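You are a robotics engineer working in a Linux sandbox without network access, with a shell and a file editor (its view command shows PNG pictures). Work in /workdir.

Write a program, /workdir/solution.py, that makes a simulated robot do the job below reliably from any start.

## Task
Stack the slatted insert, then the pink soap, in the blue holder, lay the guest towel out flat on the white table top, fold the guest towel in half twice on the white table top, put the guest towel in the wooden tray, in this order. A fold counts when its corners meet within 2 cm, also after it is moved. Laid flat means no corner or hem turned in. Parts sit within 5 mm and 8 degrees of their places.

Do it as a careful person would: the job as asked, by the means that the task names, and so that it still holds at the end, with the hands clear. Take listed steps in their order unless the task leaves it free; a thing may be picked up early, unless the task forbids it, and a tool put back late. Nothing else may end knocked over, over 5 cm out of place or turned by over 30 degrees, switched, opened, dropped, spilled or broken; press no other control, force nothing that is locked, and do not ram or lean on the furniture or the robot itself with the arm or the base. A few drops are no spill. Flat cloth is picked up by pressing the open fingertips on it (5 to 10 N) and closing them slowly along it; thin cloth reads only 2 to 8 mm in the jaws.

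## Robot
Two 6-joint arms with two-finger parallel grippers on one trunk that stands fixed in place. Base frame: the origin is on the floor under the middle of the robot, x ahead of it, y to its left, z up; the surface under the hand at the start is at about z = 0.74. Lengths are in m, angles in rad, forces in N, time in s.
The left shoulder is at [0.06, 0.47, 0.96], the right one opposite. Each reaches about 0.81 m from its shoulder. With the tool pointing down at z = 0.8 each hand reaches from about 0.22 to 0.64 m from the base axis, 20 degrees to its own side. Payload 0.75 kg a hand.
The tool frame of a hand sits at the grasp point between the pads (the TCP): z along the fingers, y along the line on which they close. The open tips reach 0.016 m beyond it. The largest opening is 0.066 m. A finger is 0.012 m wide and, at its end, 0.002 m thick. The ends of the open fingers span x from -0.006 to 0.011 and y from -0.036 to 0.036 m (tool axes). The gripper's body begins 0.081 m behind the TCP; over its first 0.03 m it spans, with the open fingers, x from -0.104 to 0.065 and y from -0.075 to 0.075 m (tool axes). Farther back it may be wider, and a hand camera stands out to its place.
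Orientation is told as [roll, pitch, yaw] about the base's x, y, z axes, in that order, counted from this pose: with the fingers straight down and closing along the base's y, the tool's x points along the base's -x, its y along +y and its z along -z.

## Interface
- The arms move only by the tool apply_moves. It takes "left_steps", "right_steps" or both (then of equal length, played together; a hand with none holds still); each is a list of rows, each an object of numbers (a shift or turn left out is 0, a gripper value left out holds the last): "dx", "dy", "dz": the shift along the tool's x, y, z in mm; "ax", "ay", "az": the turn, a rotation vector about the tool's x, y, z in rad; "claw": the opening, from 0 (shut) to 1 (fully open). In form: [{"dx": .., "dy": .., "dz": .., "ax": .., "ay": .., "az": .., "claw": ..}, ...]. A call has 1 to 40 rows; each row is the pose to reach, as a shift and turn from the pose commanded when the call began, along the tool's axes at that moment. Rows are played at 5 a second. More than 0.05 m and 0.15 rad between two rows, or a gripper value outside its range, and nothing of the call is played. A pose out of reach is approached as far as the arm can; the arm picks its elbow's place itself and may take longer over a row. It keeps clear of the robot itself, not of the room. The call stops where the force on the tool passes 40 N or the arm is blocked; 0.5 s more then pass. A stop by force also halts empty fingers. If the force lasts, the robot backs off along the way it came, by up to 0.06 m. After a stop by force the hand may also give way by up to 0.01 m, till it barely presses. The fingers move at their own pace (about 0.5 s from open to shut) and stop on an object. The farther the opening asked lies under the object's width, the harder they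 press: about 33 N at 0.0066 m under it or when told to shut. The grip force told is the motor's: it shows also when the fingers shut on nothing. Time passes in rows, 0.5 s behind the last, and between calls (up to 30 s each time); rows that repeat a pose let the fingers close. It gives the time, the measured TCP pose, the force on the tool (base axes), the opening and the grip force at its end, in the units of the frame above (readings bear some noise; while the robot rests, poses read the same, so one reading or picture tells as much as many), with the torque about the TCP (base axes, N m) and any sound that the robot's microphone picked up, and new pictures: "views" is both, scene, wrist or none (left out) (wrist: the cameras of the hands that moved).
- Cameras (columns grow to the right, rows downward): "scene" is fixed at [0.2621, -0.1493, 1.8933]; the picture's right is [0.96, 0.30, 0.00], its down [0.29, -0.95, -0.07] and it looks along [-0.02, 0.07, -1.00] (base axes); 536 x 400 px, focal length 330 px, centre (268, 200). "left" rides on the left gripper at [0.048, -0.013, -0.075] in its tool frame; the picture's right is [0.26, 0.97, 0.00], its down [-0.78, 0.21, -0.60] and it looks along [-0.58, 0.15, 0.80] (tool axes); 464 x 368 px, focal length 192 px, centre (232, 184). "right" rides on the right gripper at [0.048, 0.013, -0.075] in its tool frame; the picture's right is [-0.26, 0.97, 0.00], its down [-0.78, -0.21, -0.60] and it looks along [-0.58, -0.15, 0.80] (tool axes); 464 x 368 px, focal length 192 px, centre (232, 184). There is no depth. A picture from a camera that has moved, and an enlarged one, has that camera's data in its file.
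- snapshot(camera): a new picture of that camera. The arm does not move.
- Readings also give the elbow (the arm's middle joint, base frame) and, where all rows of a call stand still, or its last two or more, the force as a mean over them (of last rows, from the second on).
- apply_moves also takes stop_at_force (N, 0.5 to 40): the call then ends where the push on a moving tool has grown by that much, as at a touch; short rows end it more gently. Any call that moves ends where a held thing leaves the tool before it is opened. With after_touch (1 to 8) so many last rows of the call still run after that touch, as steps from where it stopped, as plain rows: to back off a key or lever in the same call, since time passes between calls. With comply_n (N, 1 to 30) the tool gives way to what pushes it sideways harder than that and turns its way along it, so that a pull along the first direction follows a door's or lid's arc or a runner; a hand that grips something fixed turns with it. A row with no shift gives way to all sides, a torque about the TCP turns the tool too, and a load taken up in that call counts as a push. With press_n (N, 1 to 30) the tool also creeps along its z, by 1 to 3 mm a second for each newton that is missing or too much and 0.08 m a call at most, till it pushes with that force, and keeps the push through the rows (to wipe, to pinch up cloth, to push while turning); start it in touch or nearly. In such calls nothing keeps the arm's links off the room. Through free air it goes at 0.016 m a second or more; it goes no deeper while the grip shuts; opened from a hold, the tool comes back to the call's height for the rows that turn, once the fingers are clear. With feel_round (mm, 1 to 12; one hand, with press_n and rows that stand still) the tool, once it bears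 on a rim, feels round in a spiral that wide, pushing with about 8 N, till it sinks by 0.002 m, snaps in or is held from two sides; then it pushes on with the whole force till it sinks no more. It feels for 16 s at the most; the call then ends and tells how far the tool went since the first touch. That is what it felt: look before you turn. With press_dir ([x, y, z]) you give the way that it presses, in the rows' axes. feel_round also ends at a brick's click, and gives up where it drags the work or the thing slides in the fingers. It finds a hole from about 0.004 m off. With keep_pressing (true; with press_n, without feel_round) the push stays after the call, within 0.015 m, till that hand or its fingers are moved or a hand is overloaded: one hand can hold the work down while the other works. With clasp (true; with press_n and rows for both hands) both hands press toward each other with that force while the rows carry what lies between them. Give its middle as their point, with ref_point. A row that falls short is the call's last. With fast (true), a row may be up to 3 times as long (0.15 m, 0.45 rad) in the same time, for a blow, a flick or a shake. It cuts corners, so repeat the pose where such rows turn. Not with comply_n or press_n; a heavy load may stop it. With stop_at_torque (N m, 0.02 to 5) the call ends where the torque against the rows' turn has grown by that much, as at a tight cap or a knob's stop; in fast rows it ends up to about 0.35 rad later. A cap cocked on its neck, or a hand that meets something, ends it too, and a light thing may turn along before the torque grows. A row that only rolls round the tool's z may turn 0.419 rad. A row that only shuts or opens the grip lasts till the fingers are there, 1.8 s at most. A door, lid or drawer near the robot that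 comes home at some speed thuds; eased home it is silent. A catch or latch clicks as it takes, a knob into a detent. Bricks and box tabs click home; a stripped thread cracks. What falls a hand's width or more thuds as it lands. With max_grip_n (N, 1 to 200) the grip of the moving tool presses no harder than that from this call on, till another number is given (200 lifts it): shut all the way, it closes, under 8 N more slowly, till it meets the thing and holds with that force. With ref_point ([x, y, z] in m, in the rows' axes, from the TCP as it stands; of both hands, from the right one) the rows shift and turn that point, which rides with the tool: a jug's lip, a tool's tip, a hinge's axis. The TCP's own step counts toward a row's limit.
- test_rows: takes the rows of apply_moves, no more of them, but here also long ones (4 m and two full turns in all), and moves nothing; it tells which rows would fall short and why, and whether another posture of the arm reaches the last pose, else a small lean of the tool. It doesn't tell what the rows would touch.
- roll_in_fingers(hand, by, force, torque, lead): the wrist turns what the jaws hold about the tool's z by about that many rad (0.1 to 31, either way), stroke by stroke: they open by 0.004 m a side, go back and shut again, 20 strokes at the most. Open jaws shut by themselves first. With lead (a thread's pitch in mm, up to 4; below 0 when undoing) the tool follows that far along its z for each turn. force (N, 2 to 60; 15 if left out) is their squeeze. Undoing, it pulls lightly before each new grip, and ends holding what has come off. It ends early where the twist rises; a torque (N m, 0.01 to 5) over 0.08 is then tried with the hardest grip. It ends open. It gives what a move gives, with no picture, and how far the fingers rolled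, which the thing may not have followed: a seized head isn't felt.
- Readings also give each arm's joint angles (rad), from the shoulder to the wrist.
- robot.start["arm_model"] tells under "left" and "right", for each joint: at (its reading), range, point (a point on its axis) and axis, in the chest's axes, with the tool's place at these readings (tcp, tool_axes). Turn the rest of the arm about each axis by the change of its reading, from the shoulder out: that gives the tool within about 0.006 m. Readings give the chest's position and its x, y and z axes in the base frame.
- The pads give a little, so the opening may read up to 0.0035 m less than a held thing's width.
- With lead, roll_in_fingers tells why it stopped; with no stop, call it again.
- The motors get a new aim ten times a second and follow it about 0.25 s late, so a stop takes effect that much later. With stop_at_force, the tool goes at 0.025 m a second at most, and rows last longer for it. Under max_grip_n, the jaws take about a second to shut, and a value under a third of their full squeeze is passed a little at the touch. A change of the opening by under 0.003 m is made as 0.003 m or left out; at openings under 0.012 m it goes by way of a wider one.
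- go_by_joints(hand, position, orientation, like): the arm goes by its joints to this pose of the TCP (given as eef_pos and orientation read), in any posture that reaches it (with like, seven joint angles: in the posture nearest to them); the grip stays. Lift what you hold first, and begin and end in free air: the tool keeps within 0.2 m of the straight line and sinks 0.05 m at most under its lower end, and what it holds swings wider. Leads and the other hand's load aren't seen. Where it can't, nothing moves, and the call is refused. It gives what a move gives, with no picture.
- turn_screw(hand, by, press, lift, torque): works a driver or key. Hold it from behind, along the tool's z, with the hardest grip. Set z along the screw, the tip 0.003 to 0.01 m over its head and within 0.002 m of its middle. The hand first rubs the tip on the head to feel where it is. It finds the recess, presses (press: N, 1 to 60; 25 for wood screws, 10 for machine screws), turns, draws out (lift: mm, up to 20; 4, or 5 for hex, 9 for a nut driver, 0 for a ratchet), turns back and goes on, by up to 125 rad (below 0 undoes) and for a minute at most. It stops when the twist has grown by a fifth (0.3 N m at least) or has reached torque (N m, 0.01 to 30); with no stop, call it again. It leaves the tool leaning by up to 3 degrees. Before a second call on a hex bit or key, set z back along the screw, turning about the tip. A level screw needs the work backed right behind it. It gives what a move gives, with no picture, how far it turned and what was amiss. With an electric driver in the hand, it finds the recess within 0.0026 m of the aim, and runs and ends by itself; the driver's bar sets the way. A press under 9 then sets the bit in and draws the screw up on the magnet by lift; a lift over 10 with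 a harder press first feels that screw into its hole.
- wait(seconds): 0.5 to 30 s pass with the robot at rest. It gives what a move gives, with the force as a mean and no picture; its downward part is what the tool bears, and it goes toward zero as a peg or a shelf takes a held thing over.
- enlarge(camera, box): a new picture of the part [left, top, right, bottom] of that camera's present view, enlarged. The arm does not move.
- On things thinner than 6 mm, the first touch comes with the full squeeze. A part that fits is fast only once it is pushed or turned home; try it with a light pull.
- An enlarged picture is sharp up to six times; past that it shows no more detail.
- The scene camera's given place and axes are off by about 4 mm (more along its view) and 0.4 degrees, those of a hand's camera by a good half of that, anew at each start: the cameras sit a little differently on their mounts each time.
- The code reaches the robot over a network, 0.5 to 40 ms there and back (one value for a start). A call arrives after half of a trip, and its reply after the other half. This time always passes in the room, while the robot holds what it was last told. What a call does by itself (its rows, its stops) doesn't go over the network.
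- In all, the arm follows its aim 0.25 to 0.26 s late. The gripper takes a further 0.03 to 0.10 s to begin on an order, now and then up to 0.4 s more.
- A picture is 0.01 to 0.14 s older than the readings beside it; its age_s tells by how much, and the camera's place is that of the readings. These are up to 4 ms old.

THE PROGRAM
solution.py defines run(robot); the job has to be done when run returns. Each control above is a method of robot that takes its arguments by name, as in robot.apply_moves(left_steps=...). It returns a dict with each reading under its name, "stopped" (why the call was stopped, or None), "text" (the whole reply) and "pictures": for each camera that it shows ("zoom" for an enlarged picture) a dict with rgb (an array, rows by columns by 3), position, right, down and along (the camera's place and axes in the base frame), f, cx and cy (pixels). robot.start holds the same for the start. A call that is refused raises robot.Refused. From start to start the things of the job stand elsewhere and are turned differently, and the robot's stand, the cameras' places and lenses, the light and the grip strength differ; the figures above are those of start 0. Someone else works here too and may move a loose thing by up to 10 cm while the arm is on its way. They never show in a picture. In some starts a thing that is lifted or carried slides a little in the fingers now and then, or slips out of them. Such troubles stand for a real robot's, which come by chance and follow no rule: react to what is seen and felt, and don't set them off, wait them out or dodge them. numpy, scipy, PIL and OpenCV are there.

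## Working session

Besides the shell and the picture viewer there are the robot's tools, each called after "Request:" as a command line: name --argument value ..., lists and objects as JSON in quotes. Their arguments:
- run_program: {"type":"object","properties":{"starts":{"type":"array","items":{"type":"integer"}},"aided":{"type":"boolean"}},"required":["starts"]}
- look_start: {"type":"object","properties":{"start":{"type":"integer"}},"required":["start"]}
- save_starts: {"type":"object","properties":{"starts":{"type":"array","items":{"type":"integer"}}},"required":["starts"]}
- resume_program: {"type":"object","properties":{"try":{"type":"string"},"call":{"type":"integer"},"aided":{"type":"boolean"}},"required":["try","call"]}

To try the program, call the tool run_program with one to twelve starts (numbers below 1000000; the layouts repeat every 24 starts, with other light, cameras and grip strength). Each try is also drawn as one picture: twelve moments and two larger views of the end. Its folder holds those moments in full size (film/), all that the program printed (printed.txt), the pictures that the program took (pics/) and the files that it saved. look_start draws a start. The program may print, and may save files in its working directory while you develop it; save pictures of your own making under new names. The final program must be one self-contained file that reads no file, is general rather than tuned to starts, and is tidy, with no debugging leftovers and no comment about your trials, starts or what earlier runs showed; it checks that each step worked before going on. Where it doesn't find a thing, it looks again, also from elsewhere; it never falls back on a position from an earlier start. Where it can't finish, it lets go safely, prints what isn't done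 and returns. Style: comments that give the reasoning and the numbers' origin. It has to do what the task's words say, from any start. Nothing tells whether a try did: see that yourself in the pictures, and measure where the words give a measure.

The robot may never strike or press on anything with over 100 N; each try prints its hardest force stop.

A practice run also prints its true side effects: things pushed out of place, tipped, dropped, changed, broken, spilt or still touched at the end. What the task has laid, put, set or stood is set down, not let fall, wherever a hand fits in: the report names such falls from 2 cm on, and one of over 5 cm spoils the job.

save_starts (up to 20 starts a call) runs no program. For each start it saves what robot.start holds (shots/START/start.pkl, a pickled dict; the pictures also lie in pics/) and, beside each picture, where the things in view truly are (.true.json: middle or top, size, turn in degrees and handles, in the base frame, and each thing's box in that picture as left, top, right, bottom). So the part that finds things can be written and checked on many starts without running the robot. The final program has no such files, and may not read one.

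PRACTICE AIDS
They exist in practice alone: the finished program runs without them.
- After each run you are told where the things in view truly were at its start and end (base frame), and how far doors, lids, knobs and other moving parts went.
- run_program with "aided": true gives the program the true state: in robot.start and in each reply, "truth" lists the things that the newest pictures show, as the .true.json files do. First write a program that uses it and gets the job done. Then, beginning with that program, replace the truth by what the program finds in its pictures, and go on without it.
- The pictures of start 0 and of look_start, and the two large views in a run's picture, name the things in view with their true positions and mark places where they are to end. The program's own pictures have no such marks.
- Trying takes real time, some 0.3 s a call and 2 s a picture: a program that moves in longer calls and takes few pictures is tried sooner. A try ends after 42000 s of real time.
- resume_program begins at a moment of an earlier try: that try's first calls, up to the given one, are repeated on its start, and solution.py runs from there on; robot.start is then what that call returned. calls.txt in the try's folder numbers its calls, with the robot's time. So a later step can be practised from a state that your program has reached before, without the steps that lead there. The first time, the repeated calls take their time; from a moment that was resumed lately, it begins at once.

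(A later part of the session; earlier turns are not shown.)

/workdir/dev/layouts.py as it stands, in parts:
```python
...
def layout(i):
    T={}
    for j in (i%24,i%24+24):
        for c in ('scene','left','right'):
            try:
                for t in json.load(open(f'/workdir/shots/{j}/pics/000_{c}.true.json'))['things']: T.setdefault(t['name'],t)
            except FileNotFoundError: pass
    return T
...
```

View /workdir/m1.png

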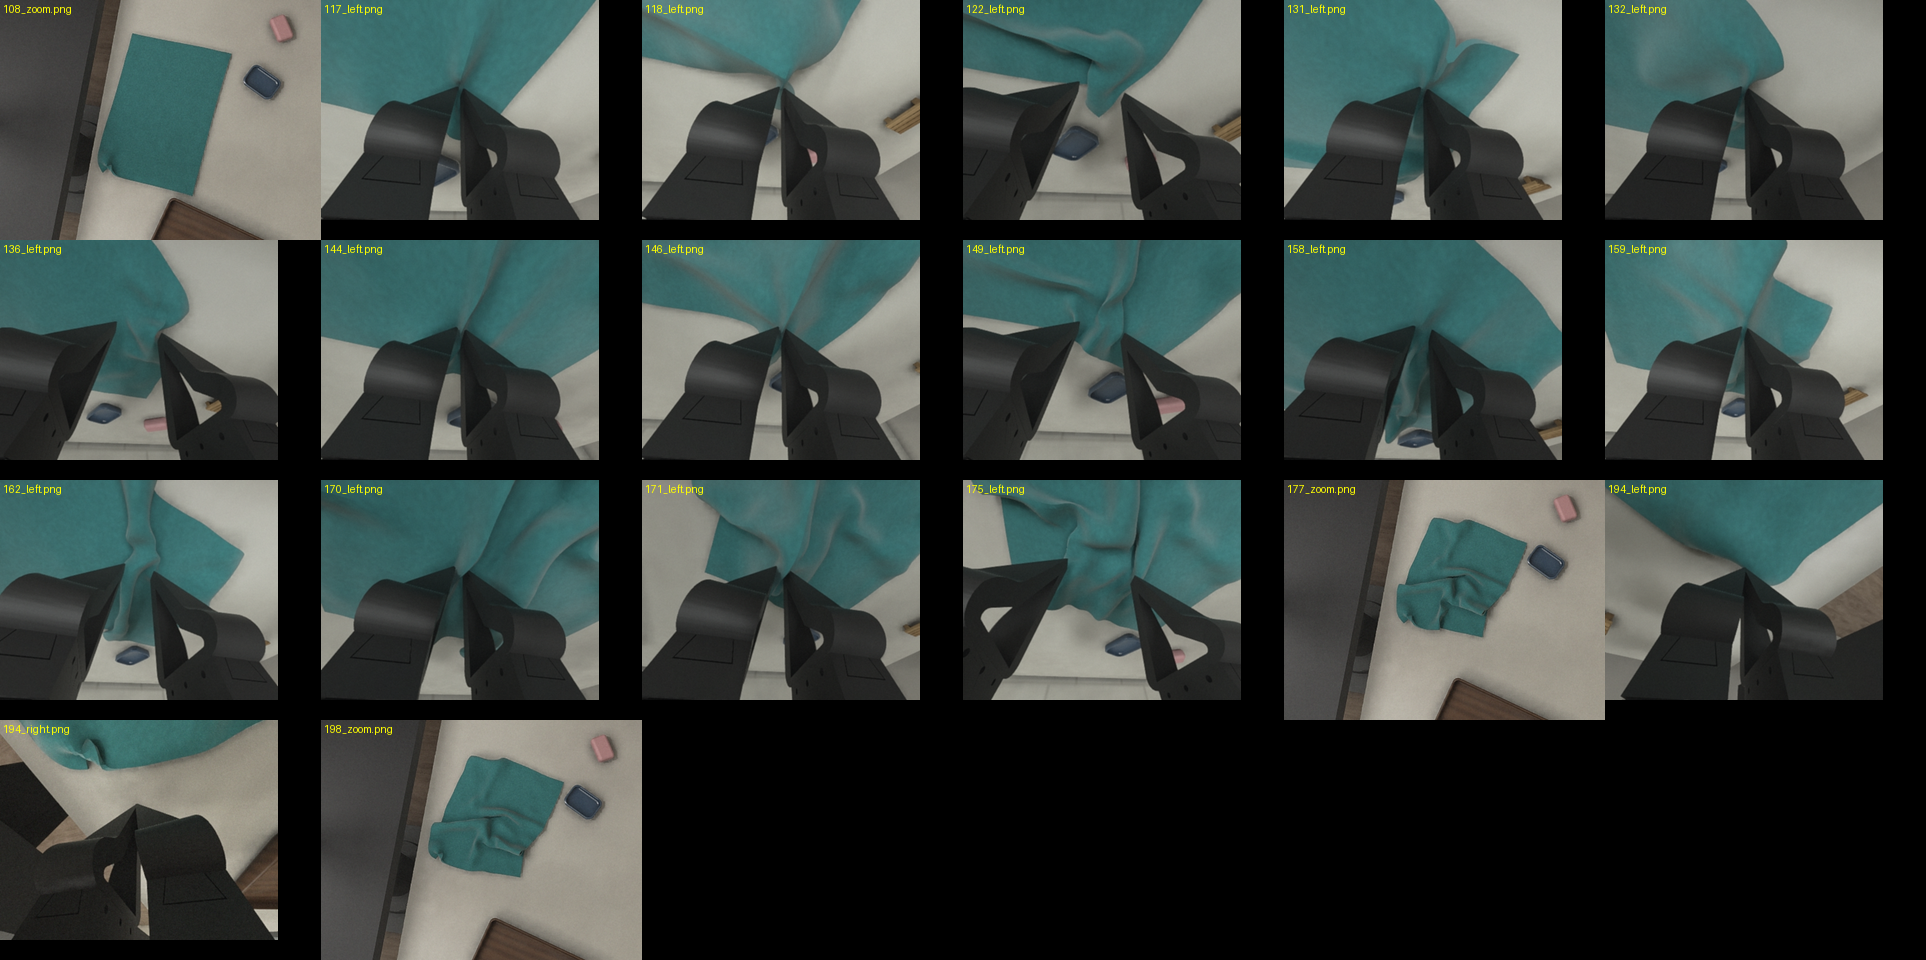

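```bash
cd /workdir && ls && cat dev/motion.py && cat dev/dbg.py && cat solution.py
```

```text
dev
m1.png
mont.py
pics
runs
shots
solution.py
start0
import numpy as np
from scipy.spatial.transform import Rotation as Rot

# ---------------------------------------------------------------- arm geometry
HANDS = ('left', 'right')
SIDE = {'left': 1.0, 'right': -1.0}
SHOULDER = {h: np.array([0.06, 0.47 * SIDE[h], 0.96]) for h in HANDS}
UPPER_ARM, FOREARM, WRIST_TO_TCP = 0.3059, 0.300, 0.1997   # from the arm model's joint points
ELBOW_BEND = 0.1963      # the upper arm's line is offset from its joint's zero by this angle
TIP = 0.016              # the fingertips reach this far beyond the TCP
MAX_GAP = 0.066
DOWN = np.diag([-1.0, 1.0, -1.0])   # tool axes with the fingers down, closing along y
TABLE_Z = 0.74
FRICTION = np.array([5.0, 11.0, 11.0, 2.0, 6.0, 8.0]) * 1e-3
STIFFNESS = np.array([43.0, 265.0, 227.0, 10.4, 37.0, 10.4])


def unit(v):
    v = np.asarray(v, float)
    return v / max(np.linalg.norm(v), 1e-9)


def heading(v):
    return float(np.arctan2(v[1], v[0]))


def along(angle):
    return np.array([np.cos(angle), np.sin(angle)])


def wrap(angle, period=2 * np.pi):
    return (angle + period / 2) % period - period / 2


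def dist(a, b):
    return float(np.linalg.norm(np.asarray(a)[:2] - np.asarray(b)[:2]))


def cross(a, b):
    return a[..., 0] * b[..., 1] - a[..., 1] * b[..., 0]


def pose(xy, z, yaw, lean=(0.0, 0.0)):
    return np.array([xy[0], xy[1], z, yaw, lean[0], lean[1]], float)


def shifted(p, dx=0.0, dy=0.0, dz=0.0):
    return p + [dx, dy, dz, 0, 0, 0]


def at_height(p, z):
    return shifted(p, dz=z - p[2])


def frame(p):
    R = Rot.from_rotvec([p[5], -p[4], 0]).as_matrix() @ Rot.from_euler('z', p[3]).as_matrix() @ DOWN
    return p[:3] - TIP * R[:, 2], R


def midway(a, b):
    return (a[0] + b[0]) / 2, a[1] @ Rot.from_rotvec(Rot.from_matrix(a[1].T @ b[1]).as_rotvec() / 2).as_matrix()


def azimuth(hand, xy):
    return heading(np.asarray(xy)[:2] - SHOULDER[hand][:2])


def pose_of(hand, tcp, R):
    z = R[:, 2]
    lean = unit(z[:2]) * np.arccos(np.clip(-z[2], -1, 1))
    level = Rot.from_rotvec([-lean[1], lean[0], 0]).as_matrix() @ R @ DOWN
    tip = tcp + TIP * z
    az = azimuth(hand, tip)
    return pose(tip, tip[2], az + wrap(heading(level[:, 0]) - az), lean)


def inverse(hand, tcp, R):
    w = tcp - WRIST_TO_TCP * R[:, 2] - SHOULDER[hand]
    r = np.hypot(w[0], w[1])
    c = (w @ w - UPPER_ARM ** 2 - FOREARM ** 2) / (2 * UPPER_ARM * FOREARM)
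    elbow = np.arccos(np.clip(c, -1, 1))
    upper = np.arctan2(r, w[2]) - np.arctan2(FOREARM * np.sin(elbow), UPPER_ARM + FOREARM * np.cos(elbow))
    M = Rot.from_euler('ZY', [heading(w), upper + elbow]).as_matrix().T @ R
    return np.array([heading(w), upper - ELBOW_BEND, elbow + ELBOW_BEND, np.arctan2(M[1, 2], M[0, 2]),
                     np.arccos(np.clip(M[2, 2], -1, 1)), np.arctan2(M[2, 1], -M[2, 0])])


def forward(hand, q):
    upper = Rot.from_euler('ZY', [q[0], q[1] + ELBOW_BEND]).as_matrix()
    fore = Rot.from_euler('ZY', [q[0], q[1] + q[2]]).as_matrix()
    R = fore @ Rot.from_euler('ZYZ', q[3:]).as_matrix()
    return SHOULDER[hand] + UPPER_ARM * upper[:, 2] + FOREARM * fore[:, 2] + WRIST_TO_TCP * R[:, 2], R


def sag(q):
    fore = np.sin(q[1] + q[2])
    return np.array([0, -0.012 * np.sin(q[1] + ELBOW_BEND) - 0.010 * fore, -0.011 * fore, 0, 0, 0])


def stretch(hand, p):
    tcp, R = frame(p)
    return np.linalg.norm(tcp - WRIST_TO_TCP * R[:, 2] - SHOULDER[hand])


def reaching(hand, xy, z, yaw, least=0.0, limit=0.58):
    out = along(azimuth(hand, xy))
    for tilt in np.arange(least, 1.2, 0.02):
        p = pose(xy, z, yaw, out * tilt)
        if stretch(hand, p) <= limit:
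            break
    return p


class Arms:
    def __init__(self, robot):
        self.robot = robot
        self.reply = robot.start if 'left_eef_pos' in robot.start else robot.wait(seconds=0.5)
        self.command, self.aim, self.drag = {}, {}, {}
        self.log = []
        for h in HANDS:
            self.anchor(h)

    def frame(self, hand):
        R = Rot.from_euler('xyz', self.reply[hand + '_orientation']).as_matrix() @ DOWN
        return np.array(self.reply[hand + '_eef_pos'], float), R

    def where(self, hand):
        return pose_of(hand, *self.frame(hand))

    def gap(self, hand):
        return self.reply[hand + '_finger_gap']

    def anchor(self, hand):
        q = inverse(hand, *self.frame(hand))
        self.command[hand] = forward(hand, q + sag(q))
        self.aim[hand] = self.where(hand)
        self.drag[hand] = np.zeros(6)

    def sync(self, hand):
        tcp, R = self.command[hand]
        try:
            self.reply = self.robot.go_by_joints(hand=hand, position=tcp.tolist(),
                                                 orientation=Rot.from_matrix(R @ DOWN).as_euler('xyz').tolist())
        except self.robot.Refused as e:
            print('refused', e)

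    def rows(self, hand, frames, claws=None):
        tcp0, R0 = self.command[hand]
        rows = []
        for k, (tcp, R) in enumerate(frames):
            values = [*(R0.T @ (tcp - tcp0) * 1000), *Rot.from_matrix(R0.T @ R).as_rotvec()]
            row = dict(zip(('dx', 'dy', 'dz', 'ax', 'ay', 'az'), map(float, values)))
            if claws is not None:
                row['claw'] = float(np.clip(claws[k] / MAX_GAP, 0, 1))
            rows.append(row)
        return rows

    def play(self, frames, claws=None, **options):
        if any(np.linalg.norm(f[0][0] - self.command[h][0]) > 0.045 or
               Rot.from_matrix(f[0][1].T @ self.command[h][1]).magnitude() > 0.14 for h, f in frames.items()):
            frames = {h: [midway(self.command[h], f[0])] + f for h, f in frames.items()}
            return self.play(frames, claws and {h: [c[0], *c] for h, c in claws.items()}, **options)
        count = len(next(iter(frames.values())))
        for i in range(0, count, 40):
            steps = {h + '_steps': self.rows(h, f[i:i + 40], claws[h][i:i + 40] if claws and h in claws else None)
                     for h, f in frames.items()}
            self.reply = self.robot.apply_moves(**steps, **(options if i + 40 >= count else {}))
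            for h, f in frames.items():
                self.command[h] = f[i:i + 40][-1]
            self.log.append((dict(self.command), dict(self.aim), {k: v for k, v in self.reply.items() if k != 'pictures'}))
            short = [h for h in frames if any(k.startswith(h + ' hand out of reach') for k in self.reply)]
            if self.reply['stopped'] or short:
                print('   !!', self.reply['stopped'], [v for k, v in self.reply.items() if 'out of reach' in k])
                for h in frames if self.reply['stopped'] else short:
                    self.anchor(h)
                return False
        return True

    def move(self, paths, step=0.04, gap=None, **options):
        paths = {h: [self.aim[h]] + list(np.atleast_2d(p)) for h, p in paths.items()}
        poses = {h: [] for h in paths}
        for k in range(1, len(next(iter(paths.values())))):
            n = 1
            for p in paths.values():
                turn = abs(p[k][3] - p[k - 1][3]) + np.linalg.norm(p[k][4:] - p[k - 1][4:])
                n = max(n, int(np.ceil(np.linalg.norm(p[k][:3] - p[k - 1][:3]) / min(step, 0.03) - 1e-6)), int(np.ceil(turn / 0.11)))
            for h, p in paths.items():
                poses[h] += list(np.linspace(p[k - 1], p[k], n + 1)[1:])
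        frames = {}
        for h, line in poses.items():
            last = inverse(h, *frame(self.aim[h]))
            frames[h] = []
            for p in line:
                q = inverse(h, *frame(p))
                want = np.clip(self.drag[h] + (q - last) * 4, -FRICTION, FRICTION)
                self.drag[h] = want
                frames[h].append(forward(h, q + sag(q) + self.drag[h]))
                last = q
            self.aim[h] = line[-1]
        claws = None if gap is None else {h: [gap] * len(frames[h]) for h in frames}
        return self.play(frames, claws, **options)

    def settle(self, hands, tolerance=0.0015, tries=3):
        for _ in range(tries):
            frames = {}
            for h in hands:
                if np.linalg.norm(self.where(h)[:3] - self.aim[h][:3]) <= tolerance:
                    continue
                want, now = inverse(h, *frame(self.aim[h])), inverse(h, *self.frame(h))
                command, error = inverse(h, *self.command[h]), want - now
                edge = want + sag(want) + np.sign(error) * FRICTION * 0.8
                goal = np.where((edge - command - error) * error > 0, edge, command + error)
                frames[h] = [forward(h, np.where(abs(error) > 0.0015, goal, command))]
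            if not frames or not self.play(frames):
                break

    def jaws(self, hands, gap, rows=1, **options):
        claws = {h: [*np.linspace(self.gap(h), max(gap, 0.015), rows + 1)[1:-1], gap] for h in hands}
        return self.play({h: [self.command[h]] * rows for h in hands}, claws, **options)

    def touch(self, hands, floor=TABLE_Z - 0.015):
        """Lower the hands in short steps till they stop following, which means that they rest on something."""
        going = list(hands)
        while going:
            before = {h: self.where(h)[2] for h in going}
            self.move({h: shifted(self.aim[h], dz=-0.004) for h in going}, step=0.002)
            for h in list(going):
                z = self.where(h)[2]
                if (before[h] - z < 0.0015 and z - self.aim[h][2] > 0.003) or self.aim[h][2] < floor:
                    going.remove(h)
        for h in hands:
            self.aim[h] = at_height(self.aim[h], self.where(h)[2])

    def press(self, hands, force):
        frames = {}
        for h in hands:
            q = inverse(h, *frame(self.aim[h]))
            lever = np.array([forward(h, q + d)[0][2] - forward(h, q - d)[0][2] for d in np.eye(6) * 1e-4]) / 2e-4
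            frames[h] = [forward(h, q + sag(q) + self.drag[h] - force * lever / STIFFNESS)] * 2
        return self.play(frames)
import numpy as np, pickle
from motion import *
np.set_printoptions(precision=3,suppress=True,linewidth=170)
def proj(p, X):
    d=np.array(X)-np.array(p['position'])
    z=d@np.array(p['along'])
    return np.stack([p['cx']+p['f']*(d@np.array(p['right']))/z, p['cy']+p['f']*(d@np.array(p['down']))/z],-1)
class D:
    def __init__(s,a):
        s.a=a; s.r=a.robot; s.scene=s.r.start['pictures'].get('scene') or s.r.snapshot(camera='scene')['pictures']['scene']
    def look(s,c=(.38,.08,.75),half=.3,tag=''):
        u=proj(s.scene,c); w=s.scene['f']*half/1.15
        box=[max(0,u[0]-w),max(0,u[1]-w),min(536,u[0]+w),min(400,u[1]+w)]
        z=s.r.enlarge(camera='scene',box=[int(b) for b in box]); s.truth={t['name']:t for t in z.get('truth',[])}
        t=s.truth.get('guest towel')
        if t:
            C=np.array(t['own_corners'])
            print(tag,'towel',{k:v for k,v in t.items() if k not in('name','corners','centre')},[float(np.linalg.norm(C[i]-C[j]).round(3)) for i,j in [(0,1),(1,2),(2,3),(3,0),(0,2),(1,3)]])
            return C
    def st(s,h,tag=''):
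        a=s.a; r=a.reply
        print(tag,h,'t',r['time_s'],'at',a.where(h),'err',np.round((a.where(h)-a.aim[h])*1000).astype(int),'F',r[h+'_contact_force'],'gap',r[h+'_finger_gap'],r[h+'_gripper_force'])
    def save(s): pickle.dump(s.a.log,open('log.pkl','wb'))
def park(a,hs):
    a.move({h:[at_height(a.aim[h],max(a.aim[h][2],.86)),pose([.3,.45*SIDE[h]],1.0,0)] for h in hs})
def level(h,xy,yaw):
    for dy in sorted(np.arange(-1.5,1.51,.1),key=abs):
        for t in np.arange(0,.76,.02):
            az=azimuth(h,xy); y=az+wrap(yaw+dy-az,np.pi)
            p=pose(xy,TABLE_Z,y,along(y)*t)
            if stretch(h,p)<.58: return p
def pinch(d,P,op=.04,depth=.014,rows=8,views=None):
    a=d.a; V={'views':views} if views else {}
    a.move({h:[at_height(p,.85),at_height(p,.765)] for h,p in P.items()},gap=op); 
    for h in P: d.st(h,'hover')
    a.settle(list(P))
    for h in P: d.st(h,'settled')
    a.move({h:at_height(p,TABLE_Z-depth) for h,p in P.items()},step=.008,**V)
    for h in P: d.st(h,'down')
    a.jaws(list(P),0.,rows); a.jaws(list(P),0.,1,**V)
    for h in P: d.st(h,'shut')
def pinch(d,P,op=.04,force=5,rows=4,views=None):
    a=d.a; V={'views':views} if views else {}
    a.move({h:[at_height(p,max(.82,min(.9,a.aim[h][2]))),at_height(p,.77)] for h,p in P.items()},gap=op); 
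    a.move({h:at_height(p,.754+.011*np.linalg.norm(p[4:])) for h,p in P.items()},step=.005)
    a.settle(list(P),.002,2); a.touch(list(P)); a.press(list(P),force)
    for h in P: d.st(h,'down')
    a.jaws(list(P),0.,rows,**V)
    for h in P: d.st(h,'shut')
def seq(*L): return {h:[l[h] for l in L] for h in L[0]}
def outward(h,xy,yaw):
    az=azimuth(h,xy); yaw=az+np.clip(wrap(yaw-az),-2.8,2.8)
    for dy in np.arange(0,3,.1):
        y=yaw+np.sign(az-yaw)*dy
        for t in np.arange(0,.7,.02):
            p=pose(xy,TABLE_Z,y,along(y)*t)
            if stretch(h,p)<.58: return p
import sys; sys.path.insert(0,'/workdir/dev')
from dbg import *
def pin(d,h,p,op,force,grip,mode):
    a=d.a
    a.move({h:[at_height(p,.82),at_height(p,.77)]},gap=op); a.move({h:at_height(p,.754)},step=.005); a.touch([h]); a.press([h],force); d.st(h,'down')
    if mode==0: a.jaws([h],0.,1,max_grip_n=grip,views='wrist')
    else: a.jaws([h],0.,4,max_grip_n=grip,views='wrist')
    d.st(h,'shut')
    a.move({h:at_height(p,.82)},step=.01,views='wrist'); d.st(h,'up')
    a.move({h:at_height(p,.752)},step=.01); a.jaws([h],op,2); a.move({h:at_height(p,.80)},step=.01,views='wrist')
def run(robot):
    a=Arms(robot); d=D(a)
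    for h in HANDS: a.sync(h)
    C=d.look()
    for k,(u,v,op,force,grip,mode) in enumerate([(.8,.15,.04,2,6,0),(.3,.15,.04,2,10,0),(.8,.35,.04,2,200,1),(.3,.35,.025,0,6,0),(.55,.5,.06,2,6,0)]):
        c=C[3]+(C[0]-C[3])*u+(C[2]-C[3])*v
        print('---',u,v,op,force,grip,mode)
        pin(d,'left',pose(c,.74,0),op,force,grip,mode)
    park(a,['left']); C=d.look(tag='end')
    pinch(d,{'right':outward('right',C[2,:2]+[.005,.005],-1.8),'left':outward('left',C[3,:2]+[.008,-.008],1.9)},force=2)
    a.move({h:shifted(a.aim[h],.03,0,.06) for h in HANDS},step=.01)
    for k in range(4):
        a.move({h:shifted(a.aim[h],0,.008*SIDE[h]) for h in HANDS},step=.004,**({'views':'wrist'} if k==3 else {})); d.st('right')
    a.move({h:at_height(shifted(a.aim[h],-.03,-.03*SIDE[h]),.752) for h in HANDS},step=.01); a.jaws(HANDS,.03,2); park(a,HANDS); d.look(tag='end')
```

```bash
cd /workdir && cat dev/layouts.py && cat dev/show.sh && cat mont.py && ls runs && ls shots/0 shots/0/pics && cat shots/0/pics/*scene*.true.json
```

```text
import json,numpy as np
def layout(i):
    T={}
    for j in (i%24,i%24+24):
        for c in ('scene','left','right'):
            try:
                for t in json.load(open(f'/workdir/shots/{j}/pics/000_{c}.true.json'))['things']: T.setdefault(t['name'],t)
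            except FileNotFoundError: pass
    return T
def rect(c,size,yaw):
    u=np.array([np.cos(yaw),np.sin(yaw)]); v=np.array([-u[1],u[0]])
    return np.array([np.array(c[:2])+a*size[0]/2*u+b*size[1]/2*v for a,b in((1,1),(-1,1),(-1,-1),(1,-1))])
def sep(A,B):
    best=-9
    for P in (A,B):
        for k in range(2):
            e=P[k+1]-P[k]; n=np.array([-e[1],e[0]])/np.linalg.norm(e); a=A@n; b=B@n
            best=max(best,a.min()-b.max(),b.min()-a.max())
    return best
#!/bin/bash
# show.sh run pattern cols scale
d=$(ls -d /workdir/runs/$1* | head -1); cd $d/pics; python3 /workdir/mont.py /workdir/m1.png ${3:-4} ${4:-0.8} $(ls *.png | grep -v '^000_' | grep -E "$2")
import sys, numpy as np
from PIL import Image, ImageDraw
def mont(files, out, cols=3, scale=1.0, labels=None, crop=None):
    ims=[Image.open(f).convert('RGB') if isinstance(f,str) else Image.fromarray(f) for f in files]
    if crop: ims=[i.crop(crop) for i in ims]
    ims=[i.resize((int(i.width*scale),int(i.height*scale)),Image.LANCZOS) for i in ims]
    w=max(i.width for i in ims); h=max(i.height for i in ims)
    rows=(len(ims)+cols-1)//cols
    M=Image.new('RGB',(w*cols,h*rows))
    for k,i in enumerate(ims):
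        M.paste(i,((k%cols)*w,(k//cols)*h))
        t=labels[k] if labels else (files[k][-40:] if isinstance(files[k],str) else str(k))
        ImageDraw.Draw(M).text(((k%cols)*w+3,(k//cols)*h+3),str(t),fill=(255,255,0))
    M.save(out)
if __name__=='__main__':
    mont(sys.argv[4:],sys.argv[1],int(sys.argv[2]),float(sys.argv[3]))
003_start0
004_start0
005_start1
006_start0
007_start3
008_start19
009_start18
010_start3
011_start3
012_start3
013_start3
shots/0:
pics
start.pkl

shots/0/pics:
000_left.json
000_left.png
000_left.true.json
000_right.json
000_right.png
000_right.true.json
000_scene.json
000_scene.png
000_scene.true.json
{"time_s": 0.0, "things": [{"name": "soap holder", "centre": [0.478, 0.13, 0.748], "size": [0.092, 0.066, 0.016], "yaw": -152.0, "tilt": 0, "foot_top_z": [0.74, 0.756], "box": [337, 152, 365, 174]}, {"name": "slatted insert", "centre": [0.543, 0.295, 0.748], "size": [0.074, 0.05, 0.017], "yaw": 73.0, "tilt": 0, "foot_top_z": [0.74, 0.757], "box": [370, 112, 393, 136]}, {"name": "guest soap", "centre": [0.577, 0.018, 0.753], "size": [0.07, 0.045, 0.026], "yaw": -148.0, "tilt": 0, "foot_top_z": [0.74, 0.766], "box": [358, 194, 381, 210]}, {"name": "guest towel", "centre": [0.325, 0.183, 0.761], "corners": [[0.417, 0.272, 0.743], [0.276, 0.279, 0.77], [0.268, 0.066, 0.745], [0.347, 0.074, 0.751]], "top_z": 0.81, "own_corners": [[0.334, 0.283, 0.743], [0.277, 0.161, 0.743], [0.27, 0.124, 0.796], [0.417, 0.272, 0.743]], "lies_open": 0.27, "box": [288, 102, 346, 168]}, {"name": "white table top", "top": [0.52, -0.12, 0.74], "size": [1.28, 0.7], "yaw": -90.0}, {"name": "towel tray", "top": [0.375, -0.436, 0.746], "size": [0.178, 0.313], "yaw": -82.0}, {"name": "wooden tray", "centre": [0.375, -0.436, 0.751], "size": [0.19, 0.325, 0.022], "yaw": -82.0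, "tilt": 0, "foot_top_z": [0.74, 0.762], "box": [223, 277, 326, 349]}]}
```

View /workdir/start0/pics/000_scene.png

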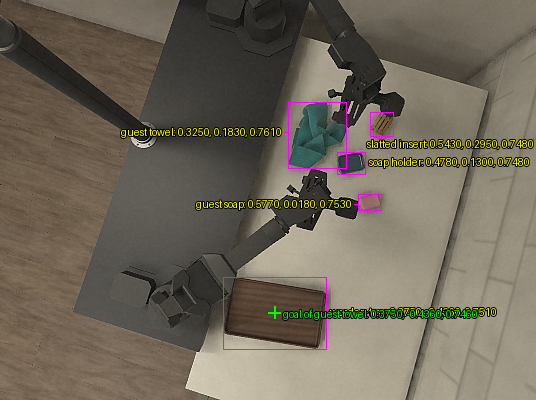

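```bash
cd /workdir && python3 - <<'E'
import sys; sys.path.insert(0,'dev')
from layouts import *
for i in range(24):
    T=layout(i)
    def f(n,k='centre'):
        t=T.get(n)
        return '(%.2f %.2f %4d)'%(t[k][0],t[k][1],t.get('yaw',0)) if t else '   -   '
    tb=T['white table top']
    print(i,'H',f('soap holder'),'I',f('slatted insert'),'S',f('guest soap'),'T',f('guest towel'),'Tray',f('wooden tray'),'near %.2f left %.2f right %.2f'%(tb['top'][0]-.35,tb['top'][1]+.64,tb['top'][1]-.64),tb['yaw'])
E
ls runs/013_start3 runs/013_start3/pics; cat runs/013_start3/printed.txt | tail -30
```

```text
0 H (0.48 0.13 -152) I (0.54 0.29   73) S (0.58 0.02 -148) T (0.33 0.18    0) Tray (0.38 -0.44  -82) near 0.17 left 0.52 right -0.76 -90.0
1 H (0.61 0.38  -10) I (0.49 0.05   59) S (0.55 0.27  -18) T (0.35 0.31    0) Tray (0.48 -0.33 -116) near 0.22 left 0.67 right -0.61 -90.0
2 H (0.51 -0.07  -22) I (0.43 0.38   62) S (0.69 0.19   84) T (0.27 0.20    0) Tray (0.48 -0.44  -84) near 0.17 left 0.52 right -0.76 -90.0
3 H (0.63 0.22  -28) I (0.51 0.51  166) S (0.66 0.38  119) T (0.31 0.35    0) Tray (0.56 -0.25 -107) near 0.22 left 0.67 right -0.61 -90.0
4 H (0.52 0.14  -73) I (0.71 0.28  140) S (0.55 0.01 -128) T (0.36 0.31    0) Tray    -    near 0.22 left 0.57 right -0.71 -90.0
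5 H (0.70 0.30   30) I (0.55 0.30  -95) S (0.59 0.04 -121) T (0.31 0.34    0) Tray (0.50 -0.39  -65) near 0.17 left 0.62 right -0.66 -90.0
6 H (0.53 0.17   62) I (0.62 0.34   39) S (0.55 -0.05 -126) T (0.30 0.21    0) Tray (0.43 -0.38  -89) near 0.17 left 0.52 right -0.76 -90.0
7 H (0.51 0.13 -113) I (0.61 0.16   -1) S (0.47 0.01  121) T (0.33 0.18    0) Tray    -    near 0.17 left 0.52 right -0.76 -90.0
8 H (0.55 0.16 -109) I (0.56 0.31  -36) S (0.66 -0.13  147) T (0.33 0.18    0) Tray    -    near 0.22 left 0.47 right -0.81 -90.0
9 H (0.68 0.23   64) I (0.60 0.36   54) S (0.39 0.23  150) T (0.35 0.43    0) Tray (0.44 -0.33 -110) near 0.17 left 0.72 right -0.56 -90.0
10 H (0.49 0.28  -95) I (0.63 0.19   -7) S (0.43 -0.01  109) T (0.31 0.35    0) Tray (0.40 -0.25  -64) near 0.17 left 0.62 right -0.66 -90.0
11 H (0.54 0.25  157) I (0.52 0.12 -148) S (0.50 -0.02 -138) T (0.28 0.22    0) Tray (0.44 -0.35  -70) near 0.17 left 0.52 right -0.76 -90.0
12 H (0.53 0.11  -58) I (0.57 0.25  166) S (0.52 -0.09 -158) T (0.30 0.26    0) Tray (0.43 -0.45  -77) near 0.17 left 0.52 right -0.76 -90.0
13 H (0.48 0.24 -171) I (0.48 0.42 -175) S (0.57 0.11   10) T (0.31 0.34    0) Tray (0.47 -0.29 -109) near 0.17 left 0.62 right -0.66 -90.0
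14 H (0.57 0.23   33) I (0.52 0.41   50) S (0.56 0.01  -37) T (0.29 0.27    0) Tray (0.51 -0.26 -116) near 0.17 left 0.62 right -0.66 -90.0
15 H (0.58 0.30   10) I (0.50 0.54 -108) S (0.57 0.06  141) T (0.36 0.31    0) Tray (0.50 -0.20  -78) near 0.22 left 0.67 right -0.61 -90.0
16 H (0.64 0.11 -110) I (0.57 0.26  -41) S (0.44 -0.02  -40) T (0.33 0.28    0) Tray (0.56 -0.36 -110) near 0.22 left 0.57 right -0.71 -90.0
17 H (0.51 0.11  142) I (0.55 0.29 -156) S (0.68 0.14   91) T (0.35 0.37    0) Tray (0.47 -0.24  -91) near 0.22 left 0.67 right -0.61 -90.0
18 H (0.68 0.42  -29) I (0.55 0.46 -128) S (0.57 0.29   -2) T (0.37 0.27    0) Tray (0.54 -0.34  -99) near 0.27 left 0.62 right -0.66 -90.0
19 H (0.49 0.21   -1) I (0.59 0.35   55) S (0.43 0.05   -3) T (0.31 0.27    0) Tray (0.38 -0.28  -79) near 0.17 left 0.62 right -0.66 -90.0
20 H (0.61 0.22 -166) I (0.61 0.37 -102) S (0.53 -0.05   83) T (0.40 0.26    0) Tray    -    near 0.22 left 0.57 right -0.71 -90.0
21 H (0.70 0.21   16) I (0.62 0.37 -134) S (0.58 0.19  150) T (0.37 0.39    0) Tray (0.53 -0.31  -93) near 0.22 left 0.67 right -0.61 -90.0
22 H (0.53 -0.02 -122) I (0.63 0.11  118) S (0.46 0.24   13) T (0.28 0.27    0) Tray (0.48 -0.36 -113) near 0.17 left 0.62 right -0.66 -90.0
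23 H (0.47 0.17 -134) I (0.38 0.29  146) S (0.60 -0.08  -37) T (0.25 0.12    0) Tray (0.41 -0.45  -92) near 0.12 left 0.47 right -0.81 -90.0
runs/013_start3:
calls.txt
film
film.png
pics
printed.txt
solution.py

runs/013_start3/pics:
105_scene.json
105_scene.png
108_zoom.json
108_zoom.png
117_left.json
117_left.png
118_left.json
118_left.png
122_left.json
122_left.png
131_left.json
131_left.png
132_left.json
132_left.png
136_left.json
136_left.png
144_left.json
144_left.png
146_left.json
146_left.png
149_left.json
149_left.png
158_left.json
158_left.png
159_left.json
159_left.png
162_left.json
162_left.png
170_left.json
170_left.png
171_left.json
171_left.png
175_left.json
175_left.png
177_zoom.json
177_zoom.png
194_left.json
194_left.png
194_right.json
194_right.png
198_zoom.json
198_zoom.png
down left t 156.3 at [0.482 0.236 0.744 0.002 0.004 0.   ] err [ 0 -1  0  2  4  0] F [-2.8, 1.4, 9.0] gap 0.04 0.0
shut left t 159.4 at [ 0.482  0.234  0.744 -0.002  0.006 -0.   ] err [ 1 -3  0 -2  6  0] F [0.6, -0.5, 6.1] gap 0.0041 11.0
up left t 161.5 at [ 0.481  0.235  0.818 -0.    -0.003  0.003] err [ 0 -2 -2  0 -3  3] F [0.2, -0.1, -2.4] gap 0.0033 7.2
--- 0.3 0.15 0.04 2 10 0
down left t 174.1 at [ 0.342  0.245  0.744 -0.     0.003 -0.001] err [-1 -1  0  0  3 -1] F [-0.9, 1.9, 14.7] gap 0.04 0.0
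shut left t 177.2 at [0.342 0.244 0.744 0.004 0.005 0.   ] err [-1 -2  0  4  5  0] F [-0.6, 0.1, 9.4] gap 0.0041 25.9
up left t 179.3 at [ 0.343  0.243  0.819  0.004 -0.004  0.004] err [ 0 -3 -1  4 -4  4] F [0.1, -0.3, -2.4] gap 0.0044 11.5
--- 0.8 0.35 0.04 2 200 1
down left t 196.8 at [ 0.48   0.158  0.745 -0.009  0.009 -0.005] err [ 1 -1  0 -9  9 -5] F [0.4, -1.1, 10.8] gap 0.0392 0.0
shut left t 199.5 at [ 0.479  0.158  0.745 -0.009  0.007 -0.005] err [ 0 -1  0 -9  7 -5] F [-2.5, 1.4, 9.7] gap 0.0041 33.2
up left t 201.7 at [ 0.48   0.158  0.82  -0.009  0.002 -0.   ] err [ 2 -1  0 -9  2  0] F [2.6, -2.0, -2.8] gap 0.0041 33.0
--- 0.3 0.35 0.025 0 6 0
down left t 214.1 at [ 0.339  0.168  0.744 -0.002  0.002 -0.002] err [-1 -1  0 -2  2 -2] F [-1.0, 1.9, 12.0] gap 0.0248 0.0
shut left t 215.6 at [ 0.339  0.166  0.745 -0.     0.005 -0.005] err [-1 -2  1  0  5 -5] F [-0.9, 1.1, 10.2] gap 0.0141 4.4
up left t 217.7 at [0.34  0.166 0.819 0.002 0.    0.   ] err [ 0 -2 -1  2  0  0] F [-0.5, 0.0, -2.5] gap 0.0044 6.9
--- 0.55 0.5 0.06 2 6 0
down left t 229.0 at [ 0.408  0.105  0.745 -0.003  0.005 -0.003] err [ 1  0  0 -3  5 -3] F [-1.7, 1.9, 7.5] gap 0.0599 0.1
shut left t 233.5 at [ 0.408  0.106  0.745 -0.006  0.002 -0.   ] err [ 0  1  0 -6  2  0] F [-0.6, 0.8, 8.1] gap 0.0085 5.8
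up left t 235.7 at [ 0.409  0.107  0.819 -0.003 -0.002  0.006] err [ 1  1 -1 -3 -2  6] F [0.6, -0.4, -2.4] gap 0.0078 4.1
end towel {'top_z': 0.784, 'own_corners': [[0.573, 0.27, 0.743], [0.489, -0.003, 0.743], [0.279, 0.005, 0.743], [0.322, 0.272, 0.745]], 'lies_open': 0.71} [0.286, 0.21, 0.27, 0.251, 0.396, 0.322]
down right t 256.7 at [ 0.285  0.011  0.742 -1.668  0.006  0.006] err [ 1  1  0 -2  6  6] F [0.3, -0.5, 5.5] gap 0.0396 0.1
down left t 256.7 at [ 0.331  0.263  0.744  1.901  0.005 -0.002] err [ 1 -1  0  1  5 -2] F [-2.2, 1.7, 16.1] gap 0.0389 0.2
shut right t 268.4 at [ 0.283  0.01   0.742 -1.67   0.002 -0.   ] err [-1  0  0 -4  2  0] F [-0.8, -2.3, 6.8] gap 0.0019 2.6
shut left t 268.4 at [ 0.331  0.263  0.744  1.899  0.01  -0.001] err [ 1 -1  1 -1 10 -1] F [0.7, 0.4, 13.7] gap 0.017 3.7
   !! stopped in row 4 (left hand): the held thing left the tool; the commanded pose is now the measured one []
 right t 270.5 at [ 0.298 -0.001  0.763 -1.658 -0.001 -0.017] err [ 1 -1 -4  0 -3 -6] F [2.7, 6.1, -1.7] gap 0.0 25.8
 right t 271.4 at [ 0.297 -0.008  0.763 -1.656 -0.001 -0.015] err [ 0  0 -4  2 -2 -4] F [2.5, 5.7, -2.5] gap 0.0 26.4
 right t 272.3 at [ 0.297 -0.017  0.762 -1.656 -0.001 -0.015] err [ 0 -1 -5  2 -2 -4] F [3.2, 5.1, -1.6] gap 0.0 25.5
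 right t 273.2 at [ 0.296 -0.025  0.762 -1.656 -0.001 -0.015] err [-1 -2 -5  2 -2 -4] F [2.1, 5.5, -1.6] gap 0.0 25.5
end towel {'top_z': 0.782, 'own_corners': [[0.572, 0.272, 0.743], [0.492, -0.002, 0.743], [0.264, 0.014, 0.743], [0.321, 0.279, 0.743]], 'lies_open': 0.73} [0.285, 0.229, 0.271, 0.251, 0.402, 0.329]
```

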